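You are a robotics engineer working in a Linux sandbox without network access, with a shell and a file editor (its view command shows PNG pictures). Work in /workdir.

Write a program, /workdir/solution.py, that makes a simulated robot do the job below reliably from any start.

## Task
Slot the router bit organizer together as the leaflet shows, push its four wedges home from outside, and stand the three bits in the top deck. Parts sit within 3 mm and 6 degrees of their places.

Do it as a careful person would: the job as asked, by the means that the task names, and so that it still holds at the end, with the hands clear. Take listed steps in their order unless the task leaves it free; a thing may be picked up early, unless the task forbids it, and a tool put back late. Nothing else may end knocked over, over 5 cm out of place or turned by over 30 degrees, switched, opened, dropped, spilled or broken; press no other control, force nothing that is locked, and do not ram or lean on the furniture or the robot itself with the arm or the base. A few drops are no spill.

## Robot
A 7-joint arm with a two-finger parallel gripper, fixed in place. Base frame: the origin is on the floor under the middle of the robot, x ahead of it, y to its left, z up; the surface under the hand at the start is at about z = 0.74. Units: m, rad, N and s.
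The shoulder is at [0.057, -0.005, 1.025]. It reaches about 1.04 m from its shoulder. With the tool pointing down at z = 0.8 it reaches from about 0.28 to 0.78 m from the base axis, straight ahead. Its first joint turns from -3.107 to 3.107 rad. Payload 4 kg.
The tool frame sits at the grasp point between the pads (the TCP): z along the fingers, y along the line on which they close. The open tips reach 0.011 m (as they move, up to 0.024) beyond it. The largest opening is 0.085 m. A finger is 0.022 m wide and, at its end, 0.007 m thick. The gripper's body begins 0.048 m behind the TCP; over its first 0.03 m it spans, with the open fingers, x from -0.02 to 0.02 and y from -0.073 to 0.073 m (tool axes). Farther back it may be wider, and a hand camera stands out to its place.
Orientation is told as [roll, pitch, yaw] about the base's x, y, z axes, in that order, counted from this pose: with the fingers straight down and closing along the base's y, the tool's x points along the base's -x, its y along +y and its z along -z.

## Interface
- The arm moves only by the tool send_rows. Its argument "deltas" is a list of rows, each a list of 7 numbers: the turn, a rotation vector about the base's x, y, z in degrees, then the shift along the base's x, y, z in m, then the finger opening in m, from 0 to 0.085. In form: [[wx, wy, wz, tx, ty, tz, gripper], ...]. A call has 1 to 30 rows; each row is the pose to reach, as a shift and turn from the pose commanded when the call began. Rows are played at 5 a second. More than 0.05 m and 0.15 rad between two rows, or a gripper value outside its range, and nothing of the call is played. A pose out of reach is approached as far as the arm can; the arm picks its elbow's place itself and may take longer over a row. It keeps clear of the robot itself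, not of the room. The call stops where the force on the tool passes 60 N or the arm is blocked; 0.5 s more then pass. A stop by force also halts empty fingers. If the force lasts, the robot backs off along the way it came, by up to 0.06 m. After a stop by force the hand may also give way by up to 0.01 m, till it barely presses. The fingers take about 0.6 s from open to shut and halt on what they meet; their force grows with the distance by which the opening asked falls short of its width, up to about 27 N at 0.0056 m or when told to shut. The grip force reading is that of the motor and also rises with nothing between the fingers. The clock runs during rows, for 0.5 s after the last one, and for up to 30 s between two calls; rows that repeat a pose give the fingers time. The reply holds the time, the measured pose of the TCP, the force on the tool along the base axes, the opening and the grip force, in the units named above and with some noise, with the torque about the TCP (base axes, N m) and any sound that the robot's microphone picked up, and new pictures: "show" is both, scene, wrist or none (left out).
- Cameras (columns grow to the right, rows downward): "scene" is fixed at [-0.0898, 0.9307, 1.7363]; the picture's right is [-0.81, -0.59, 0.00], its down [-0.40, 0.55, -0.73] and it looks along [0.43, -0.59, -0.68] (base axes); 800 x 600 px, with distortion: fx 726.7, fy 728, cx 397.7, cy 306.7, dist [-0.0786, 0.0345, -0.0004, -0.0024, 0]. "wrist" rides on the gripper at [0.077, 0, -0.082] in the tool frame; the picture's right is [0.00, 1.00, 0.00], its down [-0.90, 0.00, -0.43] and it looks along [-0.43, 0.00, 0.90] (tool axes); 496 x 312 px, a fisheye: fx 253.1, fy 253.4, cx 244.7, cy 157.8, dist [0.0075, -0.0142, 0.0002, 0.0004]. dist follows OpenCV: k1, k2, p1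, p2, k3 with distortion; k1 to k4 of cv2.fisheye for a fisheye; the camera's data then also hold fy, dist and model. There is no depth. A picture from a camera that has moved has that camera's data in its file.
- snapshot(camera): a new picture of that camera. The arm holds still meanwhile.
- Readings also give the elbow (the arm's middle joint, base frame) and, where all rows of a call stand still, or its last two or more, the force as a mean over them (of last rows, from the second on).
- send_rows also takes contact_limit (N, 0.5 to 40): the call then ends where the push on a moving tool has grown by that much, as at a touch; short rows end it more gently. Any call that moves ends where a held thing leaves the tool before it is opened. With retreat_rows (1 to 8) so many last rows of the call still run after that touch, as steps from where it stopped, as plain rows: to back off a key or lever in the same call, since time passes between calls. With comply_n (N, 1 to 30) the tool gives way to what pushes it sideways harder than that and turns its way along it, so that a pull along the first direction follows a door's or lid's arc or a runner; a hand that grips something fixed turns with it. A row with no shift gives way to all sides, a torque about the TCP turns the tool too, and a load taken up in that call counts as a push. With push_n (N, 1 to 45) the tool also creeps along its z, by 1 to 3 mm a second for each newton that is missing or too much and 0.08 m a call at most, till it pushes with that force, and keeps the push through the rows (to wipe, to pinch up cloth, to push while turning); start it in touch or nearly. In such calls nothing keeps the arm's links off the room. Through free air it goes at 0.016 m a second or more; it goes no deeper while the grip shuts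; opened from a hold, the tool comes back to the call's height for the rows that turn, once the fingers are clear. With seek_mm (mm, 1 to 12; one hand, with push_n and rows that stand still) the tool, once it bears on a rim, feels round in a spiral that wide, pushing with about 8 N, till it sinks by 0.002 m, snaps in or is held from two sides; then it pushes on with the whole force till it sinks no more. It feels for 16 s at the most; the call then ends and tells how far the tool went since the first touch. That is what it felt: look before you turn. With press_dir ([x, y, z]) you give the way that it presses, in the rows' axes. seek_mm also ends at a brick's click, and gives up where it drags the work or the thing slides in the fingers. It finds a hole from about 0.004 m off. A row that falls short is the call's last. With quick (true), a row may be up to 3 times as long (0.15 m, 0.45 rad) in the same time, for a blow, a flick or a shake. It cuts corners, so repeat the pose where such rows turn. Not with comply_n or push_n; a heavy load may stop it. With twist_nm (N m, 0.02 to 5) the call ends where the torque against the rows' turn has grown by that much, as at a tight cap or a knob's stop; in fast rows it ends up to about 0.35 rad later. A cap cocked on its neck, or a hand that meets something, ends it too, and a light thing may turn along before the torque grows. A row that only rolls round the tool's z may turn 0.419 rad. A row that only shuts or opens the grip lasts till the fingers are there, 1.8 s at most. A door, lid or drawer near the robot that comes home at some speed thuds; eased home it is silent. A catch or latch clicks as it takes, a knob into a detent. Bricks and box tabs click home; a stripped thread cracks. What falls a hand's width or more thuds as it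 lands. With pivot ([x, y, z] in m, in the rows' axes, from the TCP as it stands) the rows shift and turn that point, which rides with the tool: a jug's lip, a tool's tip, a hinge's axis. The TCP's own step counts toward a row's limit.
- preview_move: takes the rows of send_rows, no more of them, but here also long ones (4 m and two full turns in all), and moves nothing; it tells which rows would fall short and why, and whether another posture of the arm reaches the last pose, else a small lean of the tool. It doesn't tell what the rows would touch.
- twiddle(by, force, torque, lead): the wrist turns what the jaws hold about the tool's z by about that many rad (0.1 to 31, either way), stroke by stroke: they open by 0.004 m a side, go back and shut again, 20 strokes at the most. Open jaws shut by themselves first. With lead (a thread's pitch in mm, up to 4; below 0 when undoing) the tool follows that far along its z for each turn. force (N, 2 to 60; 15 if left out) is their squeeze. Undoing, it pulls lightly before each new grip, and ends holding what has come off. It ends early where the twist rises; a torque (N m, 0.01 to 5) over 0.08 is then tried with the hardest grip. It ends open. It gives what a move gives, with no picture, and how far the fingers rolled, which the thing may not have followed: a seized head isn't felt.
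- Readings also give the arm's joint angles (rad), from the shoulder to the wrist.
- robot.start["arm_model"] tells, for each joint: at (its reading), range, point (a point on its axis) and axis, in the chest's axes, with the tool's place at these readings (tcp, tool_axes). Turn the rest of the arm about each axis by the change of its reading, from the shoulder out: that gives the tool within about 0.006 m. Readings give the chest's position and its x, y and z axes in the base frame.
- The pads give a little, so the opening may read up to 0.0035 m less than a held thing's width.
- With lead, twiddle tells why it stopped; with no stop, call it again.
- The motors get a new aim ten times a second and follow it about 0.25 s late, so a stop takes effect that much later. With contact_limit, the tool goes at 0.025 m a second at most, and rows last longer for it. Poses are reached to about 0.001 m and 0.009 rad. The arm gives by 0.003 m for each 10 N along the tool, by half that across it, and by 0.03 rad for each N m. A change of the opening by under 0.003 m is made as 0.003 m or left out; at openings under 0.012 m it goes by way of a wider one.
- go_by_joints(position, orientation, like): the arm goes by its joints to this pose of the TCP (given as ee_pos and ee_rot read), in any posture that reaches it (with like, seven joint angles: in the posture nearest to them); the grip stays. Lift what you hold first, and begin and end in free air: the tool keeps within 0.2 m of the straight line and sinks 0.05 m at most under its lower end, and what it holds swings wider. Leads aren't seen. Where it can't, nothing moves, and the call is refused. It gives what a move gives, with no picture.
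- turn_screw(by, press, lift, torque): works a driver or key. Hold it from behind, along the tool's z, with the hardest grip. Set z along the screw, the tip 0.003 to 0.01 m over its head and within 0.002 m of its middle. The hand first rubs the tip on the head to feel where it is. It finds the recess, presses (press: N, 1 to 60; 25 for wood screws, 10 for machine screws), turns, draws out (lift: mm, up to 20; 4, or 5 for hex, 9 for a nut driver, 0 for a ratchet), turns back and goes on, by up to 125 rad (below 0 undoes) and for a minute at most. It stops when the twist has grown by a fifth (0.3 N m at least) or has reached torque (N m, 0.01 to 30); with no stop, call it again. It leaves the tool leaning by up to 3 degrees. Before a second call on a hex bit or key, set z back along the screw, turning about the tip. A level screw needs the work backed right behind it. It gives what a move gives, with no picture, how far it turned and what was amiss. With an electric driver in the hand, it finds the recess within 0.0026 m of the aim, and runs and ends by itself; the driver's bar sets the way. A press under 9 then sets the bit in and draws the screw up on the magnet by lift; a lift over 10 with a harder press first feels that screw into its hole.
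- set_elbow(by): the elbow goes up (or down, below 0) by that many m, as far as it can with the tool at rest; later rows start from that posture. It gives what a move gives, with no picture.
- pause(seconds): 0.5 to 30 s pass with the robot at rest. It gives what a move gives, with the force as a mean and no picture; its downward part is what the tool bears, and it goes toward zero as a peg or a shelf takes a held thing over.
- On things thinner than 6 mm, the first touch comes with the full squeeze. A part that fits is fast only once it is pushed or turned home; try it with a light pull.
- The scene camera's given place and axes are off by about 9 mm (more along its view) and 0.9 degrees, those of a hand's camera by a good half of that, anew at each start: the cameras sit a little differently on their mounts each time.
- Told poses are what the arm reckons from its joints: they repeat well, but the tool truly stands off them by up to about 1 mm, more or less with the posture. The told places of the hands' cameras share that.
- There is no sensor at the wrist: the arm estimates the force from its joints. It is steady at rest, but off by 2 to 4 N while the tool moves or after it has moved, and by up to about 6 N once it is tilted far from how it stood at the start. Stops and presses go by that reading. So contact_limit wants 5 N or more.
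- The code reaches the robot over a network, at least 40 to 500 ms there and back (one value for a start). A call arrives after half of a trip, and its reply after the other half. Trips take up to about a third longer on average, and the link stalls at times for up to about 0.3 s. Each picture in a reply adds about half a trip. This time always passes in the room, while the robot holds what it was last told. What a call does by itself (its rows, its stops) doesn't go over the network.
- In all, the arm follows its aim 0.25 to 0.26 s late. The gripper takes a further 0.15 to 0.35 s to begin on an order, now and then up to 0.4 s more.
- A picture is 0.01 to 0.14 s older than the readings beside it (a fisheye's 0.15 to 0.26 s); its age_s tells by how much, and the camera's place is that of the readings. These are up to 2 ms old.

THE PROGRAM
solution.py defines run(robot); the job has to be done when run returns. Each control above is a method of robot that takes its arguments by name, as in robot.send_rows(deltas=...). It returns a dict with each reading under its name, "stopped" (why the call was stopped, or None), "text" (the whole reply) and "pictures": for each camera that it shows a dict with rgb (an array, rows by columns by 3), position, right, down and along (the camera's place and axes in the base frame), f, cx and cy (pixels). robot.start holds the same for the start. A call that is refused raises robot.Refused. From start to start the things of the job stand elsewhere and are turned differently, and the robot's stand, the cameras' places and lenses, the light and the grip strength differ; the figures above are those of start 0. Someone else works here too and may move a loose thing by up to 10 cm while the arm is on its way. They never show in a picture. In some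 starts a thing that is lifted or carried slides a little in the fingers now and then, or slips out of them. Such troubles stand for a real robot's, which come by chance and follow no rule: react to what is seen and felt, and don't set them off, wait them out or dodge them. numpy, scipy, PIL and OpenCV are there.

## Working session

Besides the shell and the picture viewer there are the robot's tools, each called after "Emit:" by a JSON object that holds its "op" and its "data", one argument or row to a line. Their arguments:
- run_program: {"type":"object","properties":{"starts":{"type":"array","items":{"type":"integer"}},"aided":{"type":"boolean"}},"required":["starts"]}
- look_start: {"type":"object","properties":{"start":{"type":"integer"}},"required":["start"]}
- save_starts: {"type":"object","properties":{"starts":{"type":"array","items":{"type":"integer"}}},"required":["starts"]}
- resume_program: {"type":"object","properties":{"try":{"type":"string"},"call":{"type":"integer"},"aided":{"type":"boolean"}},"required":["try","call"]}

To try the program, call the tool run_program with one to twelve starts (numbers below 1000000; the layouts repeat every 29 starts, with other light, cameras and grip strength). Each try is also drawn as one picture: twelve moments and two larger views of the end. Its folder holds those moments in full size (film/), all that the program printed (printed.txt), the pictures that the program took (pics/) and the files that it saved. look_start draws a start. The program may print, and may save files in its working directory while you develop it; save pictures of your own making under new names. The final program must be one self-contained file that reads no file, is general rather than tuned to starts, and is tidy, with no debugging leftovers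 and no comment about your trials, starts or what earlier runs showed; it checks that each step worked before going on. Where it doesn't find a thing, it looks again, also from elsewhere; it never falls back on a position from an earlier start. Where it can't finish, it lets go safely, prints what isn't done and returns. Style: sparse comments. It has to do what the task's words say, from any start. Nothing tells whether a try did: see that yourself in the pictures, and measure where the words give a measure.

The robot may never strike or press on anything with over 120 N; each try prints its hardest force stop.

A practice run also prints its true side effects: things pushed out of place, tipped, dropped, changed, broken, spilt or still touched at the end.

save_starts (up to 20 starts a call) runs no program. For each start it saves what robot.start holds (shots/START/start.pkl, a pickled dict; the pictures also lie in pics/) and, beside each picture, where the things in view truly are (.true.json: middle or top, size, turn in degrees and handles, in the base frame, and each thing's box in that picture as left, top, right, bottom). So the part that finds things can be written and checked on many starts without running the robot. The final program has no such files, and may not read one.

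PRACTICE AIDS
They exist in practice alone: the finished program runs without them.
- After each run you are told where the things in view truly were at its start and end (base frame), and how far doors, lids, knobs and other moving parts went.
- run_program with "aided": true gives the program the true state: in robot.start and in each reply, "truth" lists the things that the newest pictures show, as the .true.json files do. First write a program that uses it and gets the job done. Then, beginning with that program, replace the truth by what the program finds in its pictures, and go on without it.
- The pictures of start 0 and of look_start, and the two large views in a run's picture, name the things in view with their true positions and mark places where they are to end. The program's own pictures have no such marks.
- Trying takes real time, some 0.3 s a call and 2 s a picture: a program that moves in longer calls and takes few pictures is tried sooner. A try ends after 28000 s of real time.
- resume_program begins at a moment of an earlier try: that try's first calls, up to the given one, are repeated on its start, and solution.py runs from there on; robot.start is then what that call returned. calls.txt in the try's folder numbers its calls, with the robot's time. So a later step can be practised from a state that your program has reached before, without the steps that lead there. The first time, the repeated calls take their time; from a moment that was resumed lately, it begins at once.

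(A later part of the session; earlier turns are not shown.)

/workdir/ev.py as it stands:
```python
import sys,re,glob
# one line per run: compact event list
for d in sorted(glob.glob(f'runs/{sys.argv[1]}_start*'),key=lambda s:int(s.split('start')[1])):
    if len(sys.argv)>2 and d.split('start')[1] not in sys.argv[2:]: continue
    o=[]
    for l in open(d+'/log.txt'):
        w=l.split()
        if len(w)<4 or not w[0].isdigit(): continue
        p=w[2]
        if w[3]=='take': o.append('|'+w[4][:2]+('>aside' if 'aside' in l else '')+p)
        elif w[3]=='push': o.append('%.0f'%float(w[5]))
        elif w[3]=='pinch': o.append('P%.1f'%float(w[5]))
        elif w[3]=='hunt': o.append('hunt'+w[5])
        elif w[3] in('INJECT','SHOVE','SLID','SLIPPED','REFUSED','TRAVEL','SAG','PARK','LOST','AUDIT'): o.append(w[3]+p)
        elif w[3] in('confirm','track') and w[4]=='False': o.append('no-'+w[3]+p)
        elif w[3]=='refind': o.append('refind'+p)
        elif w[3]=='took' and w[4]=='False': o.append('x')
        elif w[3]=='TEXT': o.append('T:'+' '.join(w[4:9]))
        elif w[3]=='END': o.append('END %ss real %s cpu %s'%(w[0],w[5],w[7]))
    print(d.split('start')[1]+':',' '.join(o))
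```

```bash
cd /workdir; python ev.py 018 | sed 's/T:heard: thud //g; s/SLIPPEDp[0-9]* //g; s/ P29\.[4-7]//g; s/>asidep/>/g; s/INJECTp/I/g; s/refindp/rf/g'
```

```text
58: |chp9 hunt0.24 no-confirmp16 hunt0.26 hunt0.55 rf28 |chp28 I32 hunt0.52 no-confirmp35 hunt0.34 hunt0.53 rf47 |chp47 2 |chp56 I60 hunt0.24 no-confirmp63 hunt0.48 rf69 |chp69 I73 hunt0.62 rf76 |ch>76 |ch>81 |chp86 1 |rap95 SLIDp101 -2 SLIDp102 |dep104 1 |dep113 I117 hunt0.66 rf120 |dep120 I124 hunt0.71 rf127 |dep127 -0 |wep136 12 |wep144 12 |wep152 12 |wep160 12 |rep168 1 |blp177 2 |yep186 2 AUDITp195 END 1200s real 1617 cpu 164
59: |chp9 1 |chp18 I22 hunt0.5 no-confirmp25 hunt0.34 hunt0.55 rf37 |chp37 -0 |rap46 I50 hunt0.37 rf53 |rap53 I57 hunt0.59 rf60 |ra>60 |ra>65 I69 hunt0.73 rf72 |ra>72 no-confirmp75 x |ra>75 |ra>80 REFUSEDp84 |rap85 1 |dep94 0 |dep103 -0 |wep112 I116 rf119 |we>119 |we>124 x |we>127 no-confirmp128 rf131 x |we>131 rf138 |wep138 13 |wep146 12 |wep154 12 |we>162 |wep167 12 |blp175 rf182 |blp182 0 |rep191 1 |yep200 2 AUDITp209 END 1180s real 1678 cpu 195
60: |chp9 1 |chp18 0 |rap27 -1 |dep36 1 |dep45 0 |wep54 12 |wep62 I66 rf69 |we>69 |wep74 12 |wep82 I86 rf101 |wep101 12 rf124 rf127 |we>127 no-confirmp128 rf143 x rf146 |we>146 no-confirmp147 rf150 x rf165 rf168 |we>168 no-confirmp169 rf184 x rf187 |we>187 no-confirmp188 rf203 x rf206 |we>206 no-confirmp207 rf222 x rf225 |we>225 no-confirmp226 rf241 x END 1479s real 2067 cpu 486
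61: |chp9 1 |chp18 1 |rap27 -1 SLIDp34 |dep36 0 |dep45 1 |wep54 I58 rf61 |we>61 |we>66 x |we>69 x |we>72 x |we>73 I77 rf80 |we>80 |we>85 |wep90 14 |wep98 12 |wep106 I110 rf113 |we>113 x |we>115 x |we>117 x |we>119 x |we>121 x |we>123 x |we>125 x |we>127 x |we>129 x |we>131 I135 rf138 |we>138 |we>143 x |we>146 no-confirmp147 rf150 x |we>150 |we>155 no-confirmp157 rf160 x |we>160 END 1119s real 1486 cpu 169
62: |chp9 I13 hunt0.63 rf16 |ch>16 |ch>21 I25 hunt0.72 rf28 |ch>28 |chp33 0 |chp42 no-confirmp43 hunt0.28 no-confirmp46 hunt0.64 rf52 x |chp52 0 |ra>61 I65 hunt0.26 rf68 |rap68 -2 SLIDp75 |dep77 -0 |dep86 I90 hunt0.46 rf93 |dep93 0 |wep102 I106 rf109 |we>109 x |we>112 no-confirmp113 rf116 x |we>116 |we>121 x |we>124 x |we>125 |wep130 12 |wep138 12 |wep146 12 |wep154 12 |rep162 1 |blp171 no-confirmp172 rf175 x |yep175 1 |bl>184 x |bl>186 |bl>191 |blp196 1 AUDITp205 END 1314s real 1817 cpu 194
63: |chp9 I13 hunt0.71 rf16 |ch>16 |chp21 I25 hunt0.68 rf28 |ch>28 |ch>33 |chp38 I42 hunt0.67 rf45 |ch>45 |chp50 hunt0.58 rf57 |chp57 SLIDp63 -0 SLIDp65 |chp67 0 |rap76 I80 hunt0.73 rf83 |ra>83 x |ra>85 |rap90 no-confirmp92 hunt0.71 rf95 x |rap95 no-confirmp97 hunt0.71 rf100 x |rap100 no-confirmp102 hunt0.7 rf105 x |rap105 1 |dep114 hunt0.8 rf121 |dep121 I125 hunt0.36 rf128 |dep128 0 |dep137 0 |wep146 SAGp151 12 |wep154 12 |wep162 12 |wep170 12 |yep178 3 |blp187 0 |rep196 3 AUDITp205 END 1285s real 1659 cpu 159
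64: |chp9 1 |chp18 13 13 2 |rap27 I31 hunt0.7 rf34 |dep34 I38 hunt0.77 rf41 |dep41 I45 hunt0.8 rf48 |dep48 I52 hunt0.36 rf55 |dep55 0 |dep64 I68 hunt0.76 rf71 |dep71 1 |wep80 no-confirmp81 rf84 x |wep84 12 |wep92 12 |we>100 |wep105 12 |we>113 |wep118 12 |yep126 2 |blp135 2 |rep144 1 AUDITp153 END 870s real 1260 cpu 122
65: |chp9 I13 hunt0.68 rf16 |ch>16 |ch>21 |chp26 2 |chp35 1 |rap44 1 |dep53 1 |dep62 1 |wep71 12 |wep79 12 |wep87 no-confirmp89 rf92 x |wep92 12 |we>100 |wep105 I109 rf112 |wep112 12 |yep120 2 |blp129 I133 rf136 |rep136 2 AUDITp145 END 833s real 1241 cpu 104
```

```bash
cd /workdir; ls; wc -l src/*.py; cat build.py; cat hook.py; cat inject.py
```

```text
build.py
cal0.npy
cal0.py
cal0b.npy
cb.py
cb0.pkl
cb1.pkl
colours.pkl
cr.py
crops.py
dev.py
dims.py
dims2.py
dr.py
dr2.py
e1.py
e2.py
e3.py
e4.py
ed.py
ev.py
ex2.py
ex3.py
ex4.py
fails.pkl
fe.py
geo.py
hb.py
hb2.py
held.py
hook.py
inject.py
k0.py
lg.sh
log.txt
m1.py
maps.py
mont.py
o1.txt
o2.txt
p1.py
p2.py
p3.py
p4.py
p5.py
p6.py
pics
pl.py
pl2.py
pl3.py
pl4.py
r1.py
res.py
runs
rv.py
sb.py
sg.sh
sheet.py
shots
show.py
solution.py
src
src_v13
src_v14
src_v15
start0
sv.py
t1.py
t2.py
t3.py
t4.py
t5.py
t6.py
tk.py
tr.py
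tw.py
v
zs.py
    75 src/a_base.py
   142 src/b_shapes.py
    72 src/c_camera.py
   203 src/d_fit.py
    79 src/e_parts.py
   233 src/f_find.py
   117 src/f_hunt.py
   141 src/g_arm.py
   278 src/h_plan.py
   728 src/j_job.py
  2068 total
import glob,sys
s=''.join(open(f).read() for f in sorted(glob.glob('/workdir/src/[a-y]_*.py')))
for f in sys.argv[1:]: s+='\n\n'+open(f).read()
open('/workdir/solution.py','w').write(s)
import pickle, time, traceback, base64, zlib
_log = open('log.txt', 'w'); _looks = []; _states = []
np.set_printoptions(precision=2, suppress=True, linewidth=200)
def _six(v): return np.round(np.r_[np.array(v[:3]) * 1e3, np.array(v[3:6]) / DEG], 2)
_S = dict(clock=0, calls=0, job=None)
def _say(*a): print('%.0f c%d p%d' % (_S['clock'], _S['calls'], len(_looks)), *a, file=_log, flush=True)
def _state(j):
    return dict(mount=j.mount.tolist(), colour=j.colour.tolist(), floor=j.floor.pose.tolist() if j.floor else None, loose=[(b.kind, b.pose.tolist()) for b in j.loose],
                scenery=[(b.kind, b.pose.tolist()) for b in j.scenery], slots=[s.body.pose.tolist() if s.body else None for s in j.slots],
                held=(j.held.kind, j.seat.tolist()) if j.held else None, aim=j.arm.aim.tolist(), grip=j.arm.grip, calls=_S['calls'], fallen=bool(j.loose and j.fallen is j.loose[-1]),
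                area=None if j.area is None else (j.plan.xy[0, 0].tolist(), j.plan.xy[-1, -1].tolist(), *[base64.b64encode(zlib.compress(m.tobytes())).decode() for m in (j.area, j.bare)]))
def _restore(j, s):
    j.mount[:] = s['mount']; j.colour = np.array(s['colour']); j.floor = part('floor', np.array(s['floor']))
    j.loose = [part(k, np.array(T)) for k, T in s['loose']]; j.scenery = [part(k, np.array(T)) for k, T in s['scenery']]
    for sl, T in zip(j.slots, s['slots']): sl.body = None if T is None else part(sl.kind, np.array(T))
    j.fallen = j.loose[-1] if s.get('fallen') else None
    j.arm.aim = np.array(s['aim']); j.arm.grip = s['grip']; _S['calls'] = s['calls']
    if s['held']: j.held = part(s['held'][0]); j.seat = np.array(s['held'][1]); j.check_hold()
    j.plan = Plan(s['area'][0], np.array(s['area'][1]) + .002, .004); j.area, j.bare = [np.frombuffer(zlib.decompress(base64.b64decode(m)), bool).reshape(j.plan.xy.shape[:2]) for m in s['area'][2:]]
class _Robot:
    def __init__(self, r): self._r = r; self.start = r.start; self.Refused = r.Refused
    def __getattr__(self, n):
        def f(**k):
            try: r = getattr(self._r, n)(**k)
            except self.Refused as e: _say('REFUSED', n, str(e)[:200]); raise
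            _S['calls'] += 1; _S['clock'] = r.get('clock', _S['clock']); _S['reply'] = r
            if 'truth' in r: _S['truth'] = r['truth']
            if n == 'go_by_joints': _say('  jump', np.array(r['joint angles']))
            t = r.get('text', '')
            if r.get('stopped'): _say('  STOP', str(r['stopped'])[:90], 'F', np.array(r['force']))
            for l in t.split('\n'):
                if any(w in l for w in ('sound', 'short', 'click', 'thud')): _say('  TEXT', l[:200])
            return r
        return f
def _wrap(cls, name, before=None, after=None):
    if not hasattr(cls, name): return
    f = getattr(cls, name)
    def g(self, *a, **k):
        x = before(self, *a, **k) if before else None
        r = f(self, *a, **k)
        if after: after(self, x, r, *a, **k)
        return r
    setattr(cls, name, g)
_fits = []
_wrap(Fit, '_judge', after=lambda f, x, r: _fits.append(f) or _fits.__delitem__(slice(0, -4)))
_wrap(Job, 'look', after=lambda j, x, v: _looks.append(dict(_state(j), area=None, hand=v.hand, truth=_S.get('truth'), opening=j.arm.opening, clock=_S['clock'])))
_wrap(Job, 'audit', lambda j: _say('AUDIT'))
def _fill0(j, slots, *a): _states.append(_state(j)); _say('FILL', len(_states) - 1, [s.name for s in slots])
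_wrap(Job, 'fill', _fill0)
def _take0(j, b, g, *a):
    T = b.pose @ g.seat; _say(' take', b.kind, (b.middle * 1e3).round(), 'cost %.1f lean %.0f open %.0f/%.0f' % (g.cost, np.arccos(-T[2, 2]) / DEG, g.opening * 1e3, g.release * 1e3), 'seat', (g.seat[:3, 3] * 1e3).round(1), '->', g.goal.slot.name if g.goal.slot else 'aside')
_wrap(Job, 'take', _take0, lambda j, x, r, *a: _say(' took', r, 'opening %.1f' % (j.arm.opening * 1e3)))
_wrap(Job, 'confirm', lambda j, b, *a, **k: b.pose.copy(), lambda j, x, r, b, *a, **k: _say('  confirm', r, _six(untwist(inverse(x) @ b.pose)) if b.kind not in BITS else (b.pose - x)[:3, 3] * 1e3, 'z %.1f' % (b.cloud[:, 2].min() * 1e3)))
#_wrap(Job, 'watch_hold', lambda j, *a: j.seat.copy(), lambda j, x, r, *a: _say('  hold', r, _six(untwist(j.seat @ inverse(x))), _fits[-1].support))
_wrap(Job, 'track', lambda j, *a, **k: j.floor.pose.copy(), lambda j, x, r, v, focus=(), *a, **k: _say('  track', r, _six(untwist(inverse(x) @ j.floor.pose)), *[_six(untwist(inverse(j.floor.pose @ s.place) @ s.body.pose)) for s in focus if s.body]))
_wrap(Job, 'refind', after=lambda j, x, r, b, *a, **k: _say('  refind', b.kind, r, (b.middle * 1e3).round(), b.pose[2, :3]))
_wrap(Job, 'travel', after=lambda j, x, r, T, *a, **k: (not r) and _say('  TRAVEL FAILED', T[:3, 3]))
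_wrap(Job, 'survey', after=lambda j, x, r: _say('survey', _six(j.mount), [b.kind for b in j.bodies]))
Job.note = lambda j, *a, **k: _say('  ', *a, *['%s %s' % (n, np.round(np.array(v) * 1e3, 2)) for n, v in k.items()], 'F', j.arm.force)
_run = run
def run(robot):
    t0 = time.time()
    try:
        if 'RESUME' in globals():
            Job.survey = lambda j: _restore(j, RESUME)
        _run(_Robot(robot))
    except Exception:
        _say(traceback.format_exc()); print(traceback.format_exc()[-200:])
    _say('END real %.0f cpu %.0f' % (time.time() - t0, time.process_time()))
    pickle.dump(dict(looks=_looks, states=_states), open('dev.pkl', 'wb'))
_I = dict(rng=None, armed=False, left=5, p=0.3)
def _arm_drop(j, *a, **k):
    if _I['rng'] is None: _I['rng'] = np.random.default_rng(int(j.robot.start['pictures']['scene']['rgb'].sum()))
    _I['armed'] = bool(j.held) and _I['left'] > 0 and _I['rng'].random() < _I['p']
_wrap(Job, 'travel', _arm_drop)
_plain = _Robot.__getattr__
def _faulty(self, n):
    f = _plain(self, n)
    def g(**k):
        if n == 'send_rows' and _I['armed']:
            _I['armed'] = False; _I['left'] -= 1
            rows = k['deltas']; cut = int(_I['rng'].integers(0, max(1, len(rows) - 3)))
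            rows = rows[:cut] + [r[:6] + [0.06] for r in rows[cut:cut + 4]]
            _say('  INJECT', cut, len(k['deltas']))
            r = dict(f(deltas=rows)); r['stopped'] = 'the held thing left the tool'
            return r
        return f(**k)
    return g
_Robot.__getattr__ = _faulty
```

```bash
cd /workdir; cat src/j_job.py
```

```text
# ---------------------------------------------------------------- the job

class Failed(Exception):
    """The job can't go on."""


class Slipped(Exception):
    """The part is no longer between the fingers."""


SURE = 0.42
# What setting a part down and taking it again adds to a plan's cost.
REGRIP = 2.0
# From a wedge's end to the inner face of its post, once it is home.
PINCHED = 0.030
# Prior spreads of fits: three shifts, then three turns.
SIZES = np.repeat([MM, DEG], 3)
IN_HAND = SIZES * [0.8, 0.4, 1.5, 0.25, 0.4, 0.25]
GRIPPED = SIZES * [0.4, 0.4, 0.5, 0.25, 0.4, 0.25]
SLIDING = SIZES * [0.4, 0.4, 1.5, 0.25, 0.4, 0.25]
PIVOTING = SIZES * [0.5, 0.4, 0.5, 0.25, 1.0, 0.25]
AT_REST = SIZES * [0.8, 0.8, 0.5, 0.25, 0.25, 0.3]
PUSHED = SIZES * [3.2, 3.2, 0.5, 0.25, 0.25, 1.5]
PLAY = SIZES * [0.4, 0.4, 0.2, 0.1, 0.15, 0.3]
ASIDE = [(side * y, back) for y, back in ((0.055, 0.11), (0.04, 0.08), (0.03, BACK)) for side in (1, -1)]
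# The moves that flat pads leave to a part between them.
IN_PLANE = np.array([1, 0, 1, 0, 1, 0])


def on_mat(T):
    return flat(*T[:2, 3], TABLE + 13.7 * MM, heading(T))


def downward(hand):
    """The turn about the closing axis from the fingers' direction to straight down."""
    return np.arctan2(-hand[2, 0], -hand[2, 2])


class Job:
    def __init__(self, robot):
        self.robot, self.arm = robot, Arm(robot)
        self.mount = np.zeros(6)
        self.colour = np.array([130.0, 155.0, 130.0])
        self.steps = leaflet_steps()
        self.slots = [slot for step in self.steps for slot in step]
        self.floor = self.fallen = None
        self.held = self.seat = self.seeming = self.lean = None
        self.loose, self.scenery = [], []
        self.plan = Plan((-0.5, -1.0), (1.05, 1.0), 0.004)
        self.area = self.bare = None

    @property
    def built(self):
        return [self.floor] + [slot.body for slot in self.slots if slot.body] if self.floor else []

    @property
    def bodies(self):
        return self.built + self.loose + self.scenery

    def besides(self, *bodies):
        return [other for other in self.bodies if other not in bodies]

    def note(self, *a, **k):
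        pass

    # ------------------------------------------------------------ looking

    def look(self):
        view = View(self.robot.snapshot(camera='wrist')['pictures']['wrist'], self.mount)
        view.hand = self.arm.pose
        view.covers = [hand_body(view.hand, self.arm.opening, self.held is not None)]
        colour = bench_colour(view)
        self.colour = self.colour if colour is None else colour
        view.tints = tints(view, self.colour)
        return view

    def travel(self, T, opening=None):
        """Go to a pose in free air, round whatever is known to be in the way."""
        arm = self.arm
        opening = arm.grip if opening is None else opening
        for attempt in range(4):
            held = (self.seat, np.array([[self.held.low, self.held.high]])) if self.held else None
            room = Room(self.bodies)
            poses = plan_route(room, arm.aim, arm.joints[6], T, max(opening, arm.opening), held) + [T] * 2
            grips = np.where(np.arange(len(poses)) < min(3, len(poses) - 2), arm.grip, opening)
            arrived = arm.follow(poses, grips)
            self.check_hold()
            if arrived and abs(arm.joints[2]) < 0.6:
                return True
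            if arm.stopped:
                arm.nudge(0.04 * EZ)
            elif not arrived:
                high = polar(arm.aim, arm.joints[6])
                arm.glide(unpolar(reachable(np.r_[high[:2], max(high[2], 0.98), high[3:]])))
                arm.jump(unpolar(reachable(np.r_[polar(T, 0)[:2], max(T[2, 3], 0.98), polar(T, 0)[3:]])))
            else:
                arm.jump(T)
                arrived = arm.glide(T)
                self.check_hold()
                return arrived
        return False

    def vantage(self, point, distance, spin, lean):
        """A hand pose from which the camera has the point before it, clear of the fingers."""
        azimuth = np.arctan2(point[1], point[0] - SHOULDER[0])
        T = hand_pose((0, 0, 0), azimuth + spin - np.pi, lean)
        sight = rotation(-EY * 19 * DEG) @ EZ
        T[:3, 3] = point - T[:3, :3] @ (distance * sight + LENS)
        return unpolar(reachable(polar(T, spin)))

    def views_of(self, point, distance, count=3):
        """Pictures of a point from different sides."""
        views, side = [], self.side
        for spin, lean in [(side, -15 * DEG), (0, 10 * DEG), (-side, -15 * DEG)][:count]:
            for more in (0, 0.04, 0.08, 0.14):
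                T = self.vantage(point, distance + more, spin, lean)
                if posture(T)[1] > 0.05 and Room(self.bodies).hand_gap([T], OPEN, 0.03) > 0.025:
                    if self.travel(T, None if self.held else OPEN):
                        views.append(self.look())
                    break
        return views

    @property
    def side(self):
        return QUARTER if self.arm.joints[6] > 0 else -QUARTER

    def scan(self, radius=0.48, height=1.04):
        """Pictures all along the bench."""
        scene = View(self.robot.start['pictures']['scene'], np.zeros(6))
        colour = bench_colour(scene)
        scene.tints = tints(scene, self.colour if colour is None else colour)
        seen = scene.on_level(np.argwhere(membership(scene, 'bench')[::6, ::6] > 0.5)[:, ::-1] * 6.0, TABLE) - SHOULDER
        seen = seen[np.hypot(seen[:, 0], seen[:, 1]) < 0.85]
        first, last = np.percentile(np.arctan2(seen[:, 1], seen[:, 0]), [1, 99]) if len(seen) > 100 else (-1.2, 1.4)
        azimuths = np.linspace(first + 0.12, last - 0.12, max(6, int((last - first) / 0.36)))
        now = polar(self.arm.pose, 0)[0]
        views, side = [], self.side
        for azimuth in azimuths if abs(now - first) < abs(now - last) else azimuths[::-1]:
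            if self.travel(unpolar([azimuth, radius, height, side / 6, 0, side]), OPEN):
                views.append(self.look())
        return views

    def seek(self, body, views, count=1, around=None, grounds=(TABLE + MM,)):
        """Up to count bodies like this one in the views, on the whole bench or around a point."""
        plan, allowed = self.plan, self.area
        if around is not None:
            plan = Plan(around[:2] - 0.36, around[:2] + 0.36, 0.004)
            allowed = np.linalg.norm(plan.xy - around[:2], axis=-1) < 0.25
        found = []
        for score, seen in search(body, views, self.besides(body), plan, allowed, 2 * count + 1, grounds):
            if score > SURE and len(found) < count and all(np.linalg.norm(seen.middle - o.middle) > 0.012 for o in found):
                level_spin(seen)
                found.append(seen)
        return found

    def survey(self):
        views = self.scan()
        green = self.plan.mosaic(views, [membership(view, 'bench') for view in views], TABLE) > 0.5
        area = ndimage.binary_erosion(bench_area(green), iterations=3)
        area &= np.linalg.norm(self.plan.xy - SHOULDER[:2], axis=-1) < 0.92
        self.plan, self.area, self.bare = self.plan.cropped(area, green)
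        found = self.seek(part('floor'), views) or self.seek(part('floor'), self.scan(0.56, 1.1))
        if not found:
            raise Failed('the floor plate was not found')
        self.floor = found[0]
        self.scenery = self.seek(part('leaflet'), views)
        views += self.calibrate()
        self.stock(views)

    def calibrate(self):
        """Find the hand camera's true mount from views of the floor plate from three sides."""
        for attempt in range(3):
            views = self.views_of(self.floor.middle, 0.26)
            self.mount[:] = 0
            self.floor.pose = on_mat(self.floor.pose)
            spreads = np.r_[10 * MM, 10 * MM, 0.5 * MM, 0.3 * DEG, 0.3 * DEG, 3 * DEG]
            fit = Fit([self.floor], [spreads], views, mount_spreads=np.r_[4 * MM, 4 * MM, 7 * MM, [0.6 * DEG] * 3],
                      reaches=(10, 8, 5, 3, 2, 1.5))
            if len(views) == 3 and (fit.matched > 0.55 * fit.sighted).all():
                return views
            self.mount[:] = 0
            self.floor = (self.seek(self.floor, views[-1:], around=self.floor.middle)
                          or self.seek(self.floor, self.scan()) or [self.floor])[0]
        raise Failed('the floor plate could not be measured')

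    def stock(self, views):
        """Find the rack, the parts and the other things on the bench."""
        self.scenery = []
        racked = group([part('rack')] + [part('cheek', shift(x, 0, 0.014)) for x in (-0.03, 0.03)])
        for rack in self.seek(racked, views) or self.seek(racked, views + self.scan(0.56, 1.1)):
            T = flat(*rack.pose[:2, 3], TABLE, heading(rack.pose))
            self.scenery.append(part('rack', T))
            self.loose += [part('cheek', T @ shift(x, 0, 0.014)) for x in (-0.03, 0.03)]
        for kind in ('deck', 'rail', 'block', 'leaflet', *BITS, 'wedge'):
            count = sum(slot.kind == kind for slot in self.slots)
            (self.loose if count else self.scenery).extend(self.seek(part(kind), views, max(count, 1)))
        if self.floor.pose[:2, 1] @ self.floor.pose[:2, 3] < 0:
            self.floor.pose = self.floor.pose @ turn(EZ, np.pi)

    def confirm(self, body, views, others=(), lift=0.7 * MM, recent=1):
        """Refine a loose body in close views, trying other poses too; False if the recent ones don't show it."""
        known, last = self.besides(body), slice(-recent, None)
        fits = [Fit([seen], [resting(seen, lift, DEG * lift / (0.7 * MM))], views, known, reaches=(6, 4, 2.5, 1.5))
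                for seen in map(body.at, [body.pose, *others])]
        fit = max(fits, key=lambda each: each.mean(each.clarity) + 0.04 * (each is fits[0]))
        seen, colour = fit.bodies[0], 0.8
        if body.kind in COLOURS and recent == 1:
            colour = overlap(seen, views[last], [evidence(views[-1], body.kind, known)])
        score = fit.mean(fit.clarity, 2, last) * (1 + colour) / 2
        self.note('conf', s=np.r_[score, fit.mean(fit.weakest, 2, last), colour, fits.index(fit)] / 1e3)
        if score < 0.37 or fit.mean(fit.weakest, 2, last) < 0.15:
            return False
        body.pose = seen.pose
        level_spin(body)
        return True

    def locate(self, body, views, around, radius):
        """The body as it lies in the views, on the bench or on other things, or None."""
        if body.radius > 0.05:
            score, seen = hunt(body, views, self.bodies, around, radius)
            self.note('hunt', s=score / 1e3)
            if score > (0.52 if len(views) < 5 else SURE):
                return seen
        if body.kind in COLOURS:
            levels = [TABLE + MM] + [TABLE + z * MM for z in (13, 62, 96)]
            for grounds in (levels[:1], levels):
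                for seen in self.seek(body, views, 1, around if radius < 0.5 else None, grounds):
                    return seen
        return None

    def refind(self, body):
        """Look for a body round where it was, then all over the bench; it is loose again if it is found."""
        self.loose = [other for other in self.loose if other is not body]
        around = np.r_[body.middle[:2], TABLE]
        views = self.views_of(around, 0.3)
        self.track(views)
        seen = self.locate(body, views, around, 0.3)
        if not seen and body.kind == 'cheek' and views and self.confirm(body, views, lookalikes(body), recent=len(views)):
            seen = body
        for radius, stand in ((0.4, (0.48, 1.04)), (1.0, (0.6, 1.0))):
            if not seen:
                views = views[:3] + self.scan(*stand)
                seen = self.locate(body, views, around, radius)
        if seen:
            body.pose = seen.pose
            self.loose.append(body)
        return bool(seen)

    def track(self, views, focus=(), shoved=False):
        """Refit the organizer as a whole, then the parts in focus within their play."""
        others = self.loose + self.scenery + ([self.held] if self.held else [])
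        whole = group(self.built)

        def attempt(start, spreads, reaches, doubt):
            fit = Fit([whole.at(start)], [spreads], views, others, reaches=reaches, anchors=[on_mat(start)])
            return fit.mean(fit.weakest, 20) - doubt, fit.bodies[0].pose

        if not views:
            return False
        trials = [attempt(whole.pose, AT_REST, (2.5, 1.5), 0), attempt(whole.pose, PUSHED, (8, 5, 3, 1.5), 0.08)]
        if max(score for score, _ in trials) < (0.6 if shoved else 0.4):
            trials += [attempt(shift(x, y) @ whole.pose, PUSHED, (8, 5, 3, 1.5), 0.12)
                       for x, y in itertools.product(np.linspace(-0.018, 0.018, 5), repeat=2)]
        score, T = max(trials, key=lambda pair: pair[0])
        self.note('trk', s=np.array([trials[0][0], score, len(trials)]) / 1e3)
        if score < (0.27 if shoved else 0.38):
            return False
        self.carry_along(T)
        if focus:
            Fit([slot.body for slot in focus], [PLAY] * len(focus), views, others + self.built, reaches=(2.5, 1.5),
                anchors=[self.frame(slot) @ slot.place for slot in focus])
        return True

    def carry_along(self, T):
        """Take the floor plate to be at T, with all that is built on it."""
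        change = T @ inverse(self.floor.pose)
        for body in self.built:
            body.pose = change @ body.pose

    def relocate(self):
        """Find the organizer again after it has been shifted."""
        views = self.views_of(self.floor.middle, 0.3)
        if not self.track(views):
            views += self.scan()
            score, seen = hunt(self.floor, views, self.loose + self.scenery, self.floor.middle, 0.3)
            T = min((on_mat(seen.pose) @ half for half in HALF_TURNS), key=lambda T: apart(T, self.floor.pose)[1])
            self.carry_along(T if score > 0.3 else self.floor.pose)
            if not self.track(self.views_of(self.floor.middle, 0.3)):
                raise Failed('the organizer was lost from sight')

    def frame(self, slot):
        """The floor plate's pose as the places that this slot bears on tell it."""
        if not slot.parents:
            return self.floor.pose
        points = np.array([np.r_[parent.place[0, 3] if len(slot.parents) > 1 else slot.place[0, 3], slot.place[1:3, 3]]
                           for parent in slot.parents])
        back = inverse(self.floor.pose)
        true = np.array([apply(back @ parent.body.pose @ inverse(parent.place), point)
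                         for parent, point in zip(slot.parents, points)])
        yaw = np.arctan2(*(true[-1] - true[0])[1::-1]) if len(points) > 1 else 0
        return self.floor.pose @ flat(*true.mean(0), yaw) @ pose(-points.mean(0))

    # ------------------------------------------------------------ holding

    def check_hold(self):
        if self.held:
            self.held.pose = self.arm.pose @ self.seat
< truncated lines 310-432 >
... yaw)] if abs(np.sin(yaw)) < 0.9
                and Room([other for other in others if other is not rack]).gap(T, box, 0.01) > 0.006]

    def set_down(self, goal, opening):
        body = self.held
        self.travel(goal.before(0.035) @ inverse(self.seat))
        self.watch_hold(self.look())
        if self.arm.glide(goal.before(0.012) @ inverse(self.seat), 0.005, contact_limit=8):
            self.arm.glide(goal.before(-0.0015) @ inverse(self.seat), 0.002, contact_limit=7)
        self.let_go(opening)
        body.pose = shift(z=max(0, TABLE - body.cloud[:, 2].min())) @ body.pose
        level_spin(body)

    # ------------------------------------------------------------ fitting a part

    def goal_now(self, goal):
        return min(slot_goals(goal.slot, self.frame(goal.slot)), key=lambda g: apart(g.pose, goal.pose)[1])

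    def sight(self, goal, pushed):
        """Look at the held part and its slot; the goal as it stands now, or None if the part isn't made out."""
        for attempt in range(3):
            view = self.look()
            if not self.watch_hold(view, pushed or attempt > 0):
                self.arm.nudge(-0.012 * goal.way, 0.005)
            elif self.track([view], goal.slot.parents, pushed):
                return self.goal_now(goal)
            else:
                self.arm.nudge(-goal.way * max(0, goal.travel + 0.012 - self.shortfall(goal)), 0.005)
                self.relocate()
                self.bring(self.goal_now(goal))
        return None

    def bring(self, goal):
        self.travel(shift(z=0.02) @ goal.before(0.012) @ inverse(self.seat))

    def shortfall(self, goal):
        self.check_hold()
        return (goal.pose[:3, 3] - self.held.pose[:3, 3]) @ goal.way

    def swaying(self, poses, axes, width):
        """The poses with a swing or a spiral added, across the floor plate's axes, that ends in the middle."""
        count, R = len(poses), self.floor.pose[:3, :3]
        phase = np.arange(1, count + 1)[:, None] * np.pi / 3 + [0, QUARTER][:len(axes)]
        size = width * np.minimum(np.linspace(0.5, 1.2, count), np.arange(count)[::-1] / 2)[:, None]
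        return [pose(T[:3, 3] + R @ [x, y, 0], rotation(EZ * yaw) @ T[:3, :3])
                for T, (x, y, yaw) in zip(poses, size * np.sin(phase) @ axes)]

    def push(self, goal, start):
        """Push on from the start pose till the part is stopped or a little past its goal.

        A long part would only turn in the fingers if one end caught, so it sways as it passes each rim.
        """
        short = (goal.pose - start @ self.seat)[:3, 3] @ goal.way
        poses = [start] * 2
        for depth, axes in goal.slot.rims if self.held.kind in ('rail', 'deck') else []:
            if short > depth + 3 * MM:
                steps = np.linspace(1.5, -4, 20)[:, None] * MM + depth
                zone = self.swaying([pose(move) @ start for move in (short - steps) * goal.way], axes, 1.3 * MM)
                poses += between(poses[-1], zone[0], 0.003) + zone[1:]
        if self.held.kind == 'red bit' and short > 20 * MM:
            # Its head only just clears a wedge's tip, so its shank is slid down the far side of the hole.
            poses += between(start, pose(goal.way * (short - 16 * MM)) @ start, 0.003)
            start = pose(self.floor.pose[:3, 0] * MM) @ start
            poses += between(poses[-1], pose(goal.way * (short - 10 * MM)) @ start, 0.003)
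        end = pose(goal.way * (short + 3 * MM - goal.slot.left)) @ start
        self.arm.follow(poses + between(poses[-1], end, 0.003) + [end], contact_limit=10)
        self.note('push', short=self.shortfall(goal), off=self.floor.pose[:3, :3].T @ (self.held.pose - goal.pose)[:3, 3],
                      rot=rotvec(inverse(goal.pose) @ self.held.pose) / DEG / 1e3)
        return self.shortfall(goal)

    def wiggle(self, goal, width):
        """Bear lightly on the rim that has caught the part, and feel from side to side."""
        short = self.shortfall(goal)
        axes = next((axes for depth, axes in goal.slot.rims[::-1] if short < depth + 3 * MM), goal.slot.rims[0][1])
        poses = [pose(depth * MM * goal.way) @ self.arm.aim for depth in np.linspace(-0.5, 2.1, 29)]
        self.arm.follow(self.swaying(poses, axes, width))
        self.check_hold()

    def insert(self, goal):
        """Bring the held part to its slot and push it in; False if it won't go."""
        arm, left, pushed, tried = self.arm, goal.slot.left, False, False
        lift = shift(z=0.7 * MM * (self.held.kind == 'wedge'))
        self.bring(goal)
        for attempt in range(10):
            tried = tried or pushed
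            goal = self.sight(goal, tried)
            if not goal:
                return False
            astray, short = goal.miss(self.held)
            self.note('miss', astray=astray, short=short)
            if pushed and astray < 3 * MM + self.held.radius / 25 and short < left + min(8 * MM, 0.4 * (goal.travel - left)):
                return True
            hover = lift @ goal.before(0.004) @ inverse(self.seat)
            distance, angle = apart(arm.pose, hover)
            pushed = distance < 3 * MM and angle < DEG
            if pushed:
                short, width = self.push(goal, hover), 1.4 * MM
                while short > left + 3 * MM and width < 3 * MM:
                    self.wiggle(goal, width)
                    before, short = short, self.push(goal, arm.aim)
                    width += 0.7 * MM * (before - short < 4 * MM)
            else:
                arm.glide(hover, 0.004, contact_limit=8)
                sag = self.shortfall(Goal(goal.pose))
                if self.held.kind == 'wedge' and self.shortfall(goal) > goal.travel and 2 * MM < sag < 12 * MM:
                    self.note('SAG', sag=sag)
                    self.seat = inverse(arm.pose) @ shift(z=-sag) @ self.held.pose
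            self.check_hold()
        return False

    def inspect(self, body, goal, opening):
        """Measure a part that has just been let go in its slot; a wedge is measured as it is pushed home."""
        if goal.slot.left:
            return
        views = [self.look()]
        if self.stand_off(backed(self.arm.aim, -BACK), opening, ASIDE):
            views.append(self.look())
        self.track(views, goal.slot.parents)
        body.pose = self.goal_now(goal).pose
        if not self.confirm(body, views, lift=2 * MM, recent=len(views)):
            self.refind(body)

    def pinch_home(self, slot, body, short):
        """Push a wedge in from outside, with the other finger behind its post; how far short it then is."""
        arm, width = self.arm, PINCHED + short
        body.pose = self.frame(slot) @ slot.place @ shift(short)
        grips = either_way([(22 - width / 2 / MM, 0, 15)], EX, width / MM, 0, 4)
        grasp = plan_grasp(body, [Goal(body.pose)], self.bodies, grips=grips)
        if not (grasp and self.travel(backed(body.pose @ grasp.seat, BACK), grasp.opening)):
            return short
        self.track([self.look()], slot.parents)
        home = self.frame(slot) @ slot.place
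        if self.reach_in(home @ shift(short) @ grasp.seat, grasp.opening):
            gaps = np.repeat(np.linspace(short, 0, int(short / 0.004) + 1), 2)
            arm.follow([home @ shift((short + gap) / 2) @ grasp.seat for gap in gaps], gaps + PINCHED + 3 * MM)
            arm.glide(home @ shift(short / 2) @ grasp.seat)
            arm.fingers(0)
            short = arm.opening - PINCHED
        self.note('pinch', opening=arm.opening)
        self.back_out(max(arm.opening, PINCHED) + 0.012)
        body.pose = home @ shift(short)
        return short

    def adopt(self, slots):
        """Count a part that is in one of the slots as built, a wedge once it is home; False if there's none."""
        for slot, body in itertools.product(slots, self.loose):
            if body.kind == slot.kind:
                astray, short = min(goal.miss(body) for goal in slot_goals(slot, self.frame(slot)))
                if self.engaged(slot, body) and slot.left:
                    short = self.pinch_home(slot, body, max(short, 0))
                    if short < -2 * MM:
                        self.refind(body)
                elif abs(short) > 3 * MM or astray > (5 if body.kind in BITS else 3) * MM:
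                    continue
                self.note('adopt', slot.name, astray=astray, short=short)
                if abs(short) < (2 if slot.left else 3) * MM:
                    self.loose.remove(body)
                    body.pose, slot.body = self.frame(slot) @ slot.place, body
                return True
        return False

    def engaged(self, slot, body):
        """Whether a body is at least part of the way into a slot, going by its middle alone."""
        offset = apply(self.frame(slot) @ slot.place, (body.low + body.high) / 2) - body.middle
        way = self.floor.pose[:3, :3] @ slot.way
        return np.linalg.norm(np.cross(offset, way)) < 9 * MM and -6 * MM < offset @ way < slot.travel - 2 * MM

    def plan_way(self, body, goals, others, limit, halts):
        """The first grasp of a way to a goal on which the body is set down so many times, or None.

        It is stood upright at the last halt and laid down at the one before; an earlier one only moves it.
        """
        if not halts:
            return plan_grasp(body, goals, others + [body], min(limit, 25))
        best = None
        for rest in ([UPRIGHT], LAYINGS.get(body.kind, ON_SIDES[:1]), [pose((0, 0, 0), body.pose[:3, :3])])[halts - 1]:
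            stops = list(self.stops(body, others, rest))
            stops += self.rack_stops(body, others) if halts == 1 and body.kind == 'rail' else []
            for attempt in range(8):
                grasp = plan_grasp(body, stops, others + [body], limit - REGRIP * halts ** 2)
                if not grasp:
                    break
                there = body.at(grasp.goal.pose)
                onward = self.plan_way(there, goals, others, limit - REGRIP - grasp.cost, halts - 1)
                stops = [stop for stop in stops if apart(stop.pose, there.pose)[1] > 0.1
                         or halts == 1 and stop is not grasp.goal]
                if onward:
                    grasp.cost += REGRIP + onward.cost
                    best, limit = grasp, grasp.cost - halts ** 2
        return best

    def choose(self, slots):
        """The body and grasp that serve one of the slots best; a fallen part comes first, as it may be in the way."""
        goals = {body: [goal for slot in slots if slot.kind == body.kind for goal in slot_goals(slot, self.frame(slot))]
                 for body in self.loose if body.kind in [slot.kind for slot in slots]}
        for bodies in ([body for body in goals if body is self.fallen], goals):
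            best, limit = None, 70
            for halts, worth in enumerate((0, 5, 12, 69)):
                for body in bodies:
                    grasp = limit > worth and self.plan_way(body, goals[body], self.besides(body), limit, halts)
                    if grasp:
                        best, limit = (body, grasp), grasp.cost
            if best:
                return best
        return None, None

    def free_up(self, slots):
        """Look again at a part for which there's no grasp; if it still has none, push it into the open."""
        for body in self.loose:
            if body.kind in [slot.kind for slot in slots] and body.doubts < 6:
                body.doubts += 1
                shove = body.doubts > 1 and plan_shove(body, self.bodies)
                if shove and self.travel(backed(shove[0], BACK), 0):
                    self.note('SHOVE')
                    if self.reach_in(shove[0], 0):
                        self.arm.glide(shove[1], 0.005, contact_limit=8)
                    self.back_out(0)
                return self.refind(body)
        raise Failed(f'the {slots[0].kind} lies where it cannot be gripped')

    def fill(self, slots):
        """Work towards filling one of the slots."""
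        if self.adopt(slots):
            return
        if not any(body.kind == slot.kind for body in self.loose for slot in slots):
            if not any(self.refind(part(kind, self.floor.pose)) for kind in sorted({slot.kind for slot in slots})):
                raise Failed(f'the {slots[0].kind} was not found')
            return
        body, grasp = self.choose(slots)
        if not grasp:
            return self.free_up(slots)
        goal, origin = grasp.goal, Goal(body.pose)
        try:
            if not self.take(body, grasp):
                return
            if not goal.slot:
                self.set_down(goal, grasp.release)
            elif self.insert(goal):
                self.let_go(grasp.release)
                self.inspect(body, self.goal_now(goal), grasp.release)
            else:
                self.note('PARK')
                self.arm.nudge(-goal.way * max(0, goal.travel + 0.012 - self.shortfall(goal)), 0.005)
                self.set_down(origin, grasp.opening)
        except Failed:
            self.set_down(origin, grasp.opening)
            raise
        except Slipped:
            self.note('SLIPPED')
            self.held, self.fallen = None, body
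            self.arm.fingers(grasp.release)
            self.arm.glide(backed(self.arm.aim, BACK), 0.012)
            if goal.slot and self.engaged(goal.slot, body):
                self.loose.append(body)
                self.inspect(body, goal, grasp.release)
            else:
                self.refind(body)

    def audit(self):
        """Look the organizer over; the bits count as loose until they are found in their places again."""
        views = self.views_of(self.floor.middle + 0.06 * EZ, 0.24)
        if not self.track(views):
            return self.relocate()
        for slot in self.steps[-1]:
            body, slot.body = slot.body, None
            self.loose.append(body)
            if not self.confirm(body, views, lift=2 * MM, recent=len(views)):
                self.refind(body)

    def build(self):
        for step in self.steps:
            for attempt in itertools.count():
                slots = [slot for slot in step if not slot.body]
                if not slots:
                    break
                if attempt > 8 + 4 * len(step):
                    raise Failed(f'the {slots[0].name} would not go in')
                self.fill(slots)

    def withdraw(self):
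        here = polar(self.arm.aim, self.arm.joints[6])
        self.travel(unpolar([here[0], 0.48, 1.05, 0, 0, self.side]), OPEN)


def run(robot):
    job = Job(robot)
    try:
        job.survey()
        job.build()
        job.audit()
        job.build()
    except (Failed, Slipped) as reason:
        print(f'Stopped: {reason}.')
    job.held = None
    job.withdraw()
    missing = [slot.name for slot in job.slots if not slot.body]
    print('Not done: ' + ', '.join(missing) if missing else 'The organizer is built and the bits stand in it.')
```

```bash
cd /workdir; sed -n 305,436p src/j_job.py
```

```text
    # ------------------------------------------------------------ holding

    def check_hold(self):
        if self.held:
            self.held.pose = self.arm.pose @ self.seat
            if self.arm.opening < 0.005 or 'left the tool' in (self.arm.stopped or ''):
                raise Slipped(f'the {self.held.kind} slipped')

    def fit_held(self, view, seat, spreads, frame=np.eye(4)):
        """How clearly the held part shows near a seat, and its change from there (tool frame)."""
        held = Body(self.held.kind, [Placed(solid, inverse(frame) @ seat) for solid in self.held.solids], view.hand @ frame)
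        fit = Fit([held], [spreads], [view], self.built, reaches=(4, 2.5, 1.5))
        return fit.clarity[0, 0], inverse(view.hand) @ held.pose @ inverse(frame)

    def watch_hold(self, view, pushed=False):
        """Follow the part where it has slid down the pads, or turned on them under a push; False if it's not made out.

        A wedge shows too little between the fingers; its height is felt instead.
        """
        if self.held.kind == 'wedge':
            return True
        large, now = self.held.radius > 0.05, downward(view.hand)
        pads = shift(z=0.012)
        starts = [(pads, np.eye(4), GRIPPED, 0.02 if pushed else 0.06)]
        starts += [(pads @ turn(EY, lean), shift(z=slide * MM), SLIDING, 0) for slide in range(3, 49 if large else 16, 3)
                   for lean in np.linspace(now, self.lean, 1 + int(abs(now - self.lean) / 0.25))]
        starts += [(pads, turn(EY, angle * DEG), PIVOTING, 0) for angle in range(-14, 15, 2) if pushed and large]
        trials = []
        for frame, move, spreads, bonus in starts:
            start = frame @ move @ inverse(frame)
            score, change = self.fit_held(view, start @ self.seeming, spreads, frame)
            trials.append((score + bonus, twist(untwist(change @ start) * IN_PLANE)))
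        score, change = max(trials, key=lambda pair: pair[0])
        self.note('inhand', d=untwist(change) / SIZES / 1e3, s=np.array([trials[0][0], score]) / 1e3)
        if score > SURE and moved(change @ self.seat, self.seat, self.held) > 1.8 * MM:
            self.note('SLID')
            self.seat, self.seeming = change @ self.seat, change @ self.seeming
        self.check_hold()
        return score > SURE

    def stand_off(self, T, opening, offsets):
        """Go to the first free one of some places beside and behind a hand pose."""
        room = Room(self.bodies)
        stands = [(T @ shift(y=y, z=-back), width) for y, back in offsets for width in (OPEN, max(0.06, opening))]
        free = (stand for stand in stands if posture(stand[0])[1] > 0.1 and room.hand_gap(stand[:1], stand[1], 0.01) > 0.007)
        return self.travel(*next(free, (backed(T, BACK), opening)))

    def approach(self, body, grasp):
        """Look at a body from the side and from above; the views, or None if it has to be planned for anew."""
        planned, views = body.pose, []
        for offsets in (ASIDE, [(0, BACK)]):
            if not self.stand_off(body.pose @ grasp.seat, grasp.opening, offsets):
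                return None
            views.append(self.look())
            if not self.confirm(body, views, lookalikes(body)):
                self.refind(body)
                return None
            if moved(planned, body.pose, body) > 0.008:
                return None
        return views

    def reach_in(self, T, opening):
        arm = self.arm
        arm.fingers(opening)
        if arm.glide(backed(T, 0.03), contact_limit=10):
            arm.glide(T, 0.005, contact_limit=8)
        return apart(arm.pose, T)[0] < 3 * MM

    def back_out(self, opening):
        self.arm.fingers(opening)
        self.arm.glide(backed(self.arm.aim, BACK), 0.012)

    def take(self, body, grasp):
        """Grip a body and lift it; False if it has to be planned for anew."""
        arm = self.arm
        views = self.approach(body, grasp)
        if not views:
            return False
        hand = body.pose @ grasp.seat
        if self.reach_in(hand, grasp.opening) and self.confirm(body, views + [self.look()]):
            offset = untwist(inverse(arm.pose) @ body.pose @ grasp.seat) * IN_PLANE
            arm.fingers(0)
            if -0.004 < arm.opening - grasp.width < 0.002:
                self.held, self.seat, self.lean = body, twist(offset) @ inverse(grasp.seat), downward(arm.pose)
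                score, change = self.fit_held(self.look(), self.seat, IN_HAND)
                self.note('gripped', d=untwist(change) / SIZES / 1e3, s=score / 1e3)
                if score > 0.3:
                    self.seeming, self.seat = change @ self.seat, twist(untwist(change) * (1 - IN_PLANE)) @ self.seat
                    self.loose.remove(body)
                    arm.nudge(0.025 * EZ, 0.008)
                    self.check_hold()
                    return True
                self.held = None
        body.missed.append(hand)
        self.back_out(grasp.opening)
        return False

    def let_go(self, opening):
        self.check_hold()
        self.loose.append(self.held)
        self.held = None
        self.back_out(opening)

    def stops(self, body, others, rest):
        """Goals that set the body down on bare bench, in all headings, near it and within easy reach."""
        plan = self.plan
        cloud = np.vstack([other.cloud[::3, :2] for other in others])
        free = self.bare & self.area & (cKDTree(cloud).query(plan.xy, distance_upper_bound=0.005)[0] > 0.005)
        space = (ndimage.distance_transform_edt(free) * plan.cell).astype(np.float32)
        way = (np.linalg.norm(plan.xy - body.middle[:2], axis=-1)
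               + 3 * np.maximum(np.abs(np.linalg.norm(plan.xy, axis=-1) - 0.55) - 0.07, 0))
        for yaw in np.arange(8) * np.pi / 4:
            there = body.at(turn(EZ, yaw) @ rest)
            footprint = plan.stencil(there.cloud[:, :2] - there.middle[:2], body.radius) > 0
            clear = cv2.erode(space, footprint.astype(np.uint8))
            cost = np.where(clear > 0.008, way + 12 * np.maximum(0.045 - clear, 0), np.inf)
            for _ in range(3):
                if cost.min() < np.inf:
                    spot = plan.xy.reshape(-1, 2)[cost.argmin()]
                    cost[np.linalg.norm(plan.xy - spot, axis=-1) < 0.1] = np.inf
                    yield Goal(pose(np.r_[spot - there.middle[:2], TABLE - there.cloud[:, 2].min()]) @ there.pose)

    def rack_stops(self, body, others):
        """Goals that stand the rail across the empty rack, where a finger has room below its notch."""
        box = np.array([[body.low, body.high]])
        return [Goal(T, seat=-14 * MM) for rack in others if rack.kind == 'rack' and rack.pose[2, 2] > 0.9
                for y, yaw in itertools.product((-0.06, 0, 0.06), np.arange(8) * np.pi / 4)
                for T in [rack.pose @ flat(0, y, 14 * MM, yaw)] if abs(np.sin(yaw)) < 0.9
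                and Room([other for other in others if other is not rack]).gap(T, box, 0.01) > 0.006]

    def set_down(self, goal, opening):
        body = self.held
```

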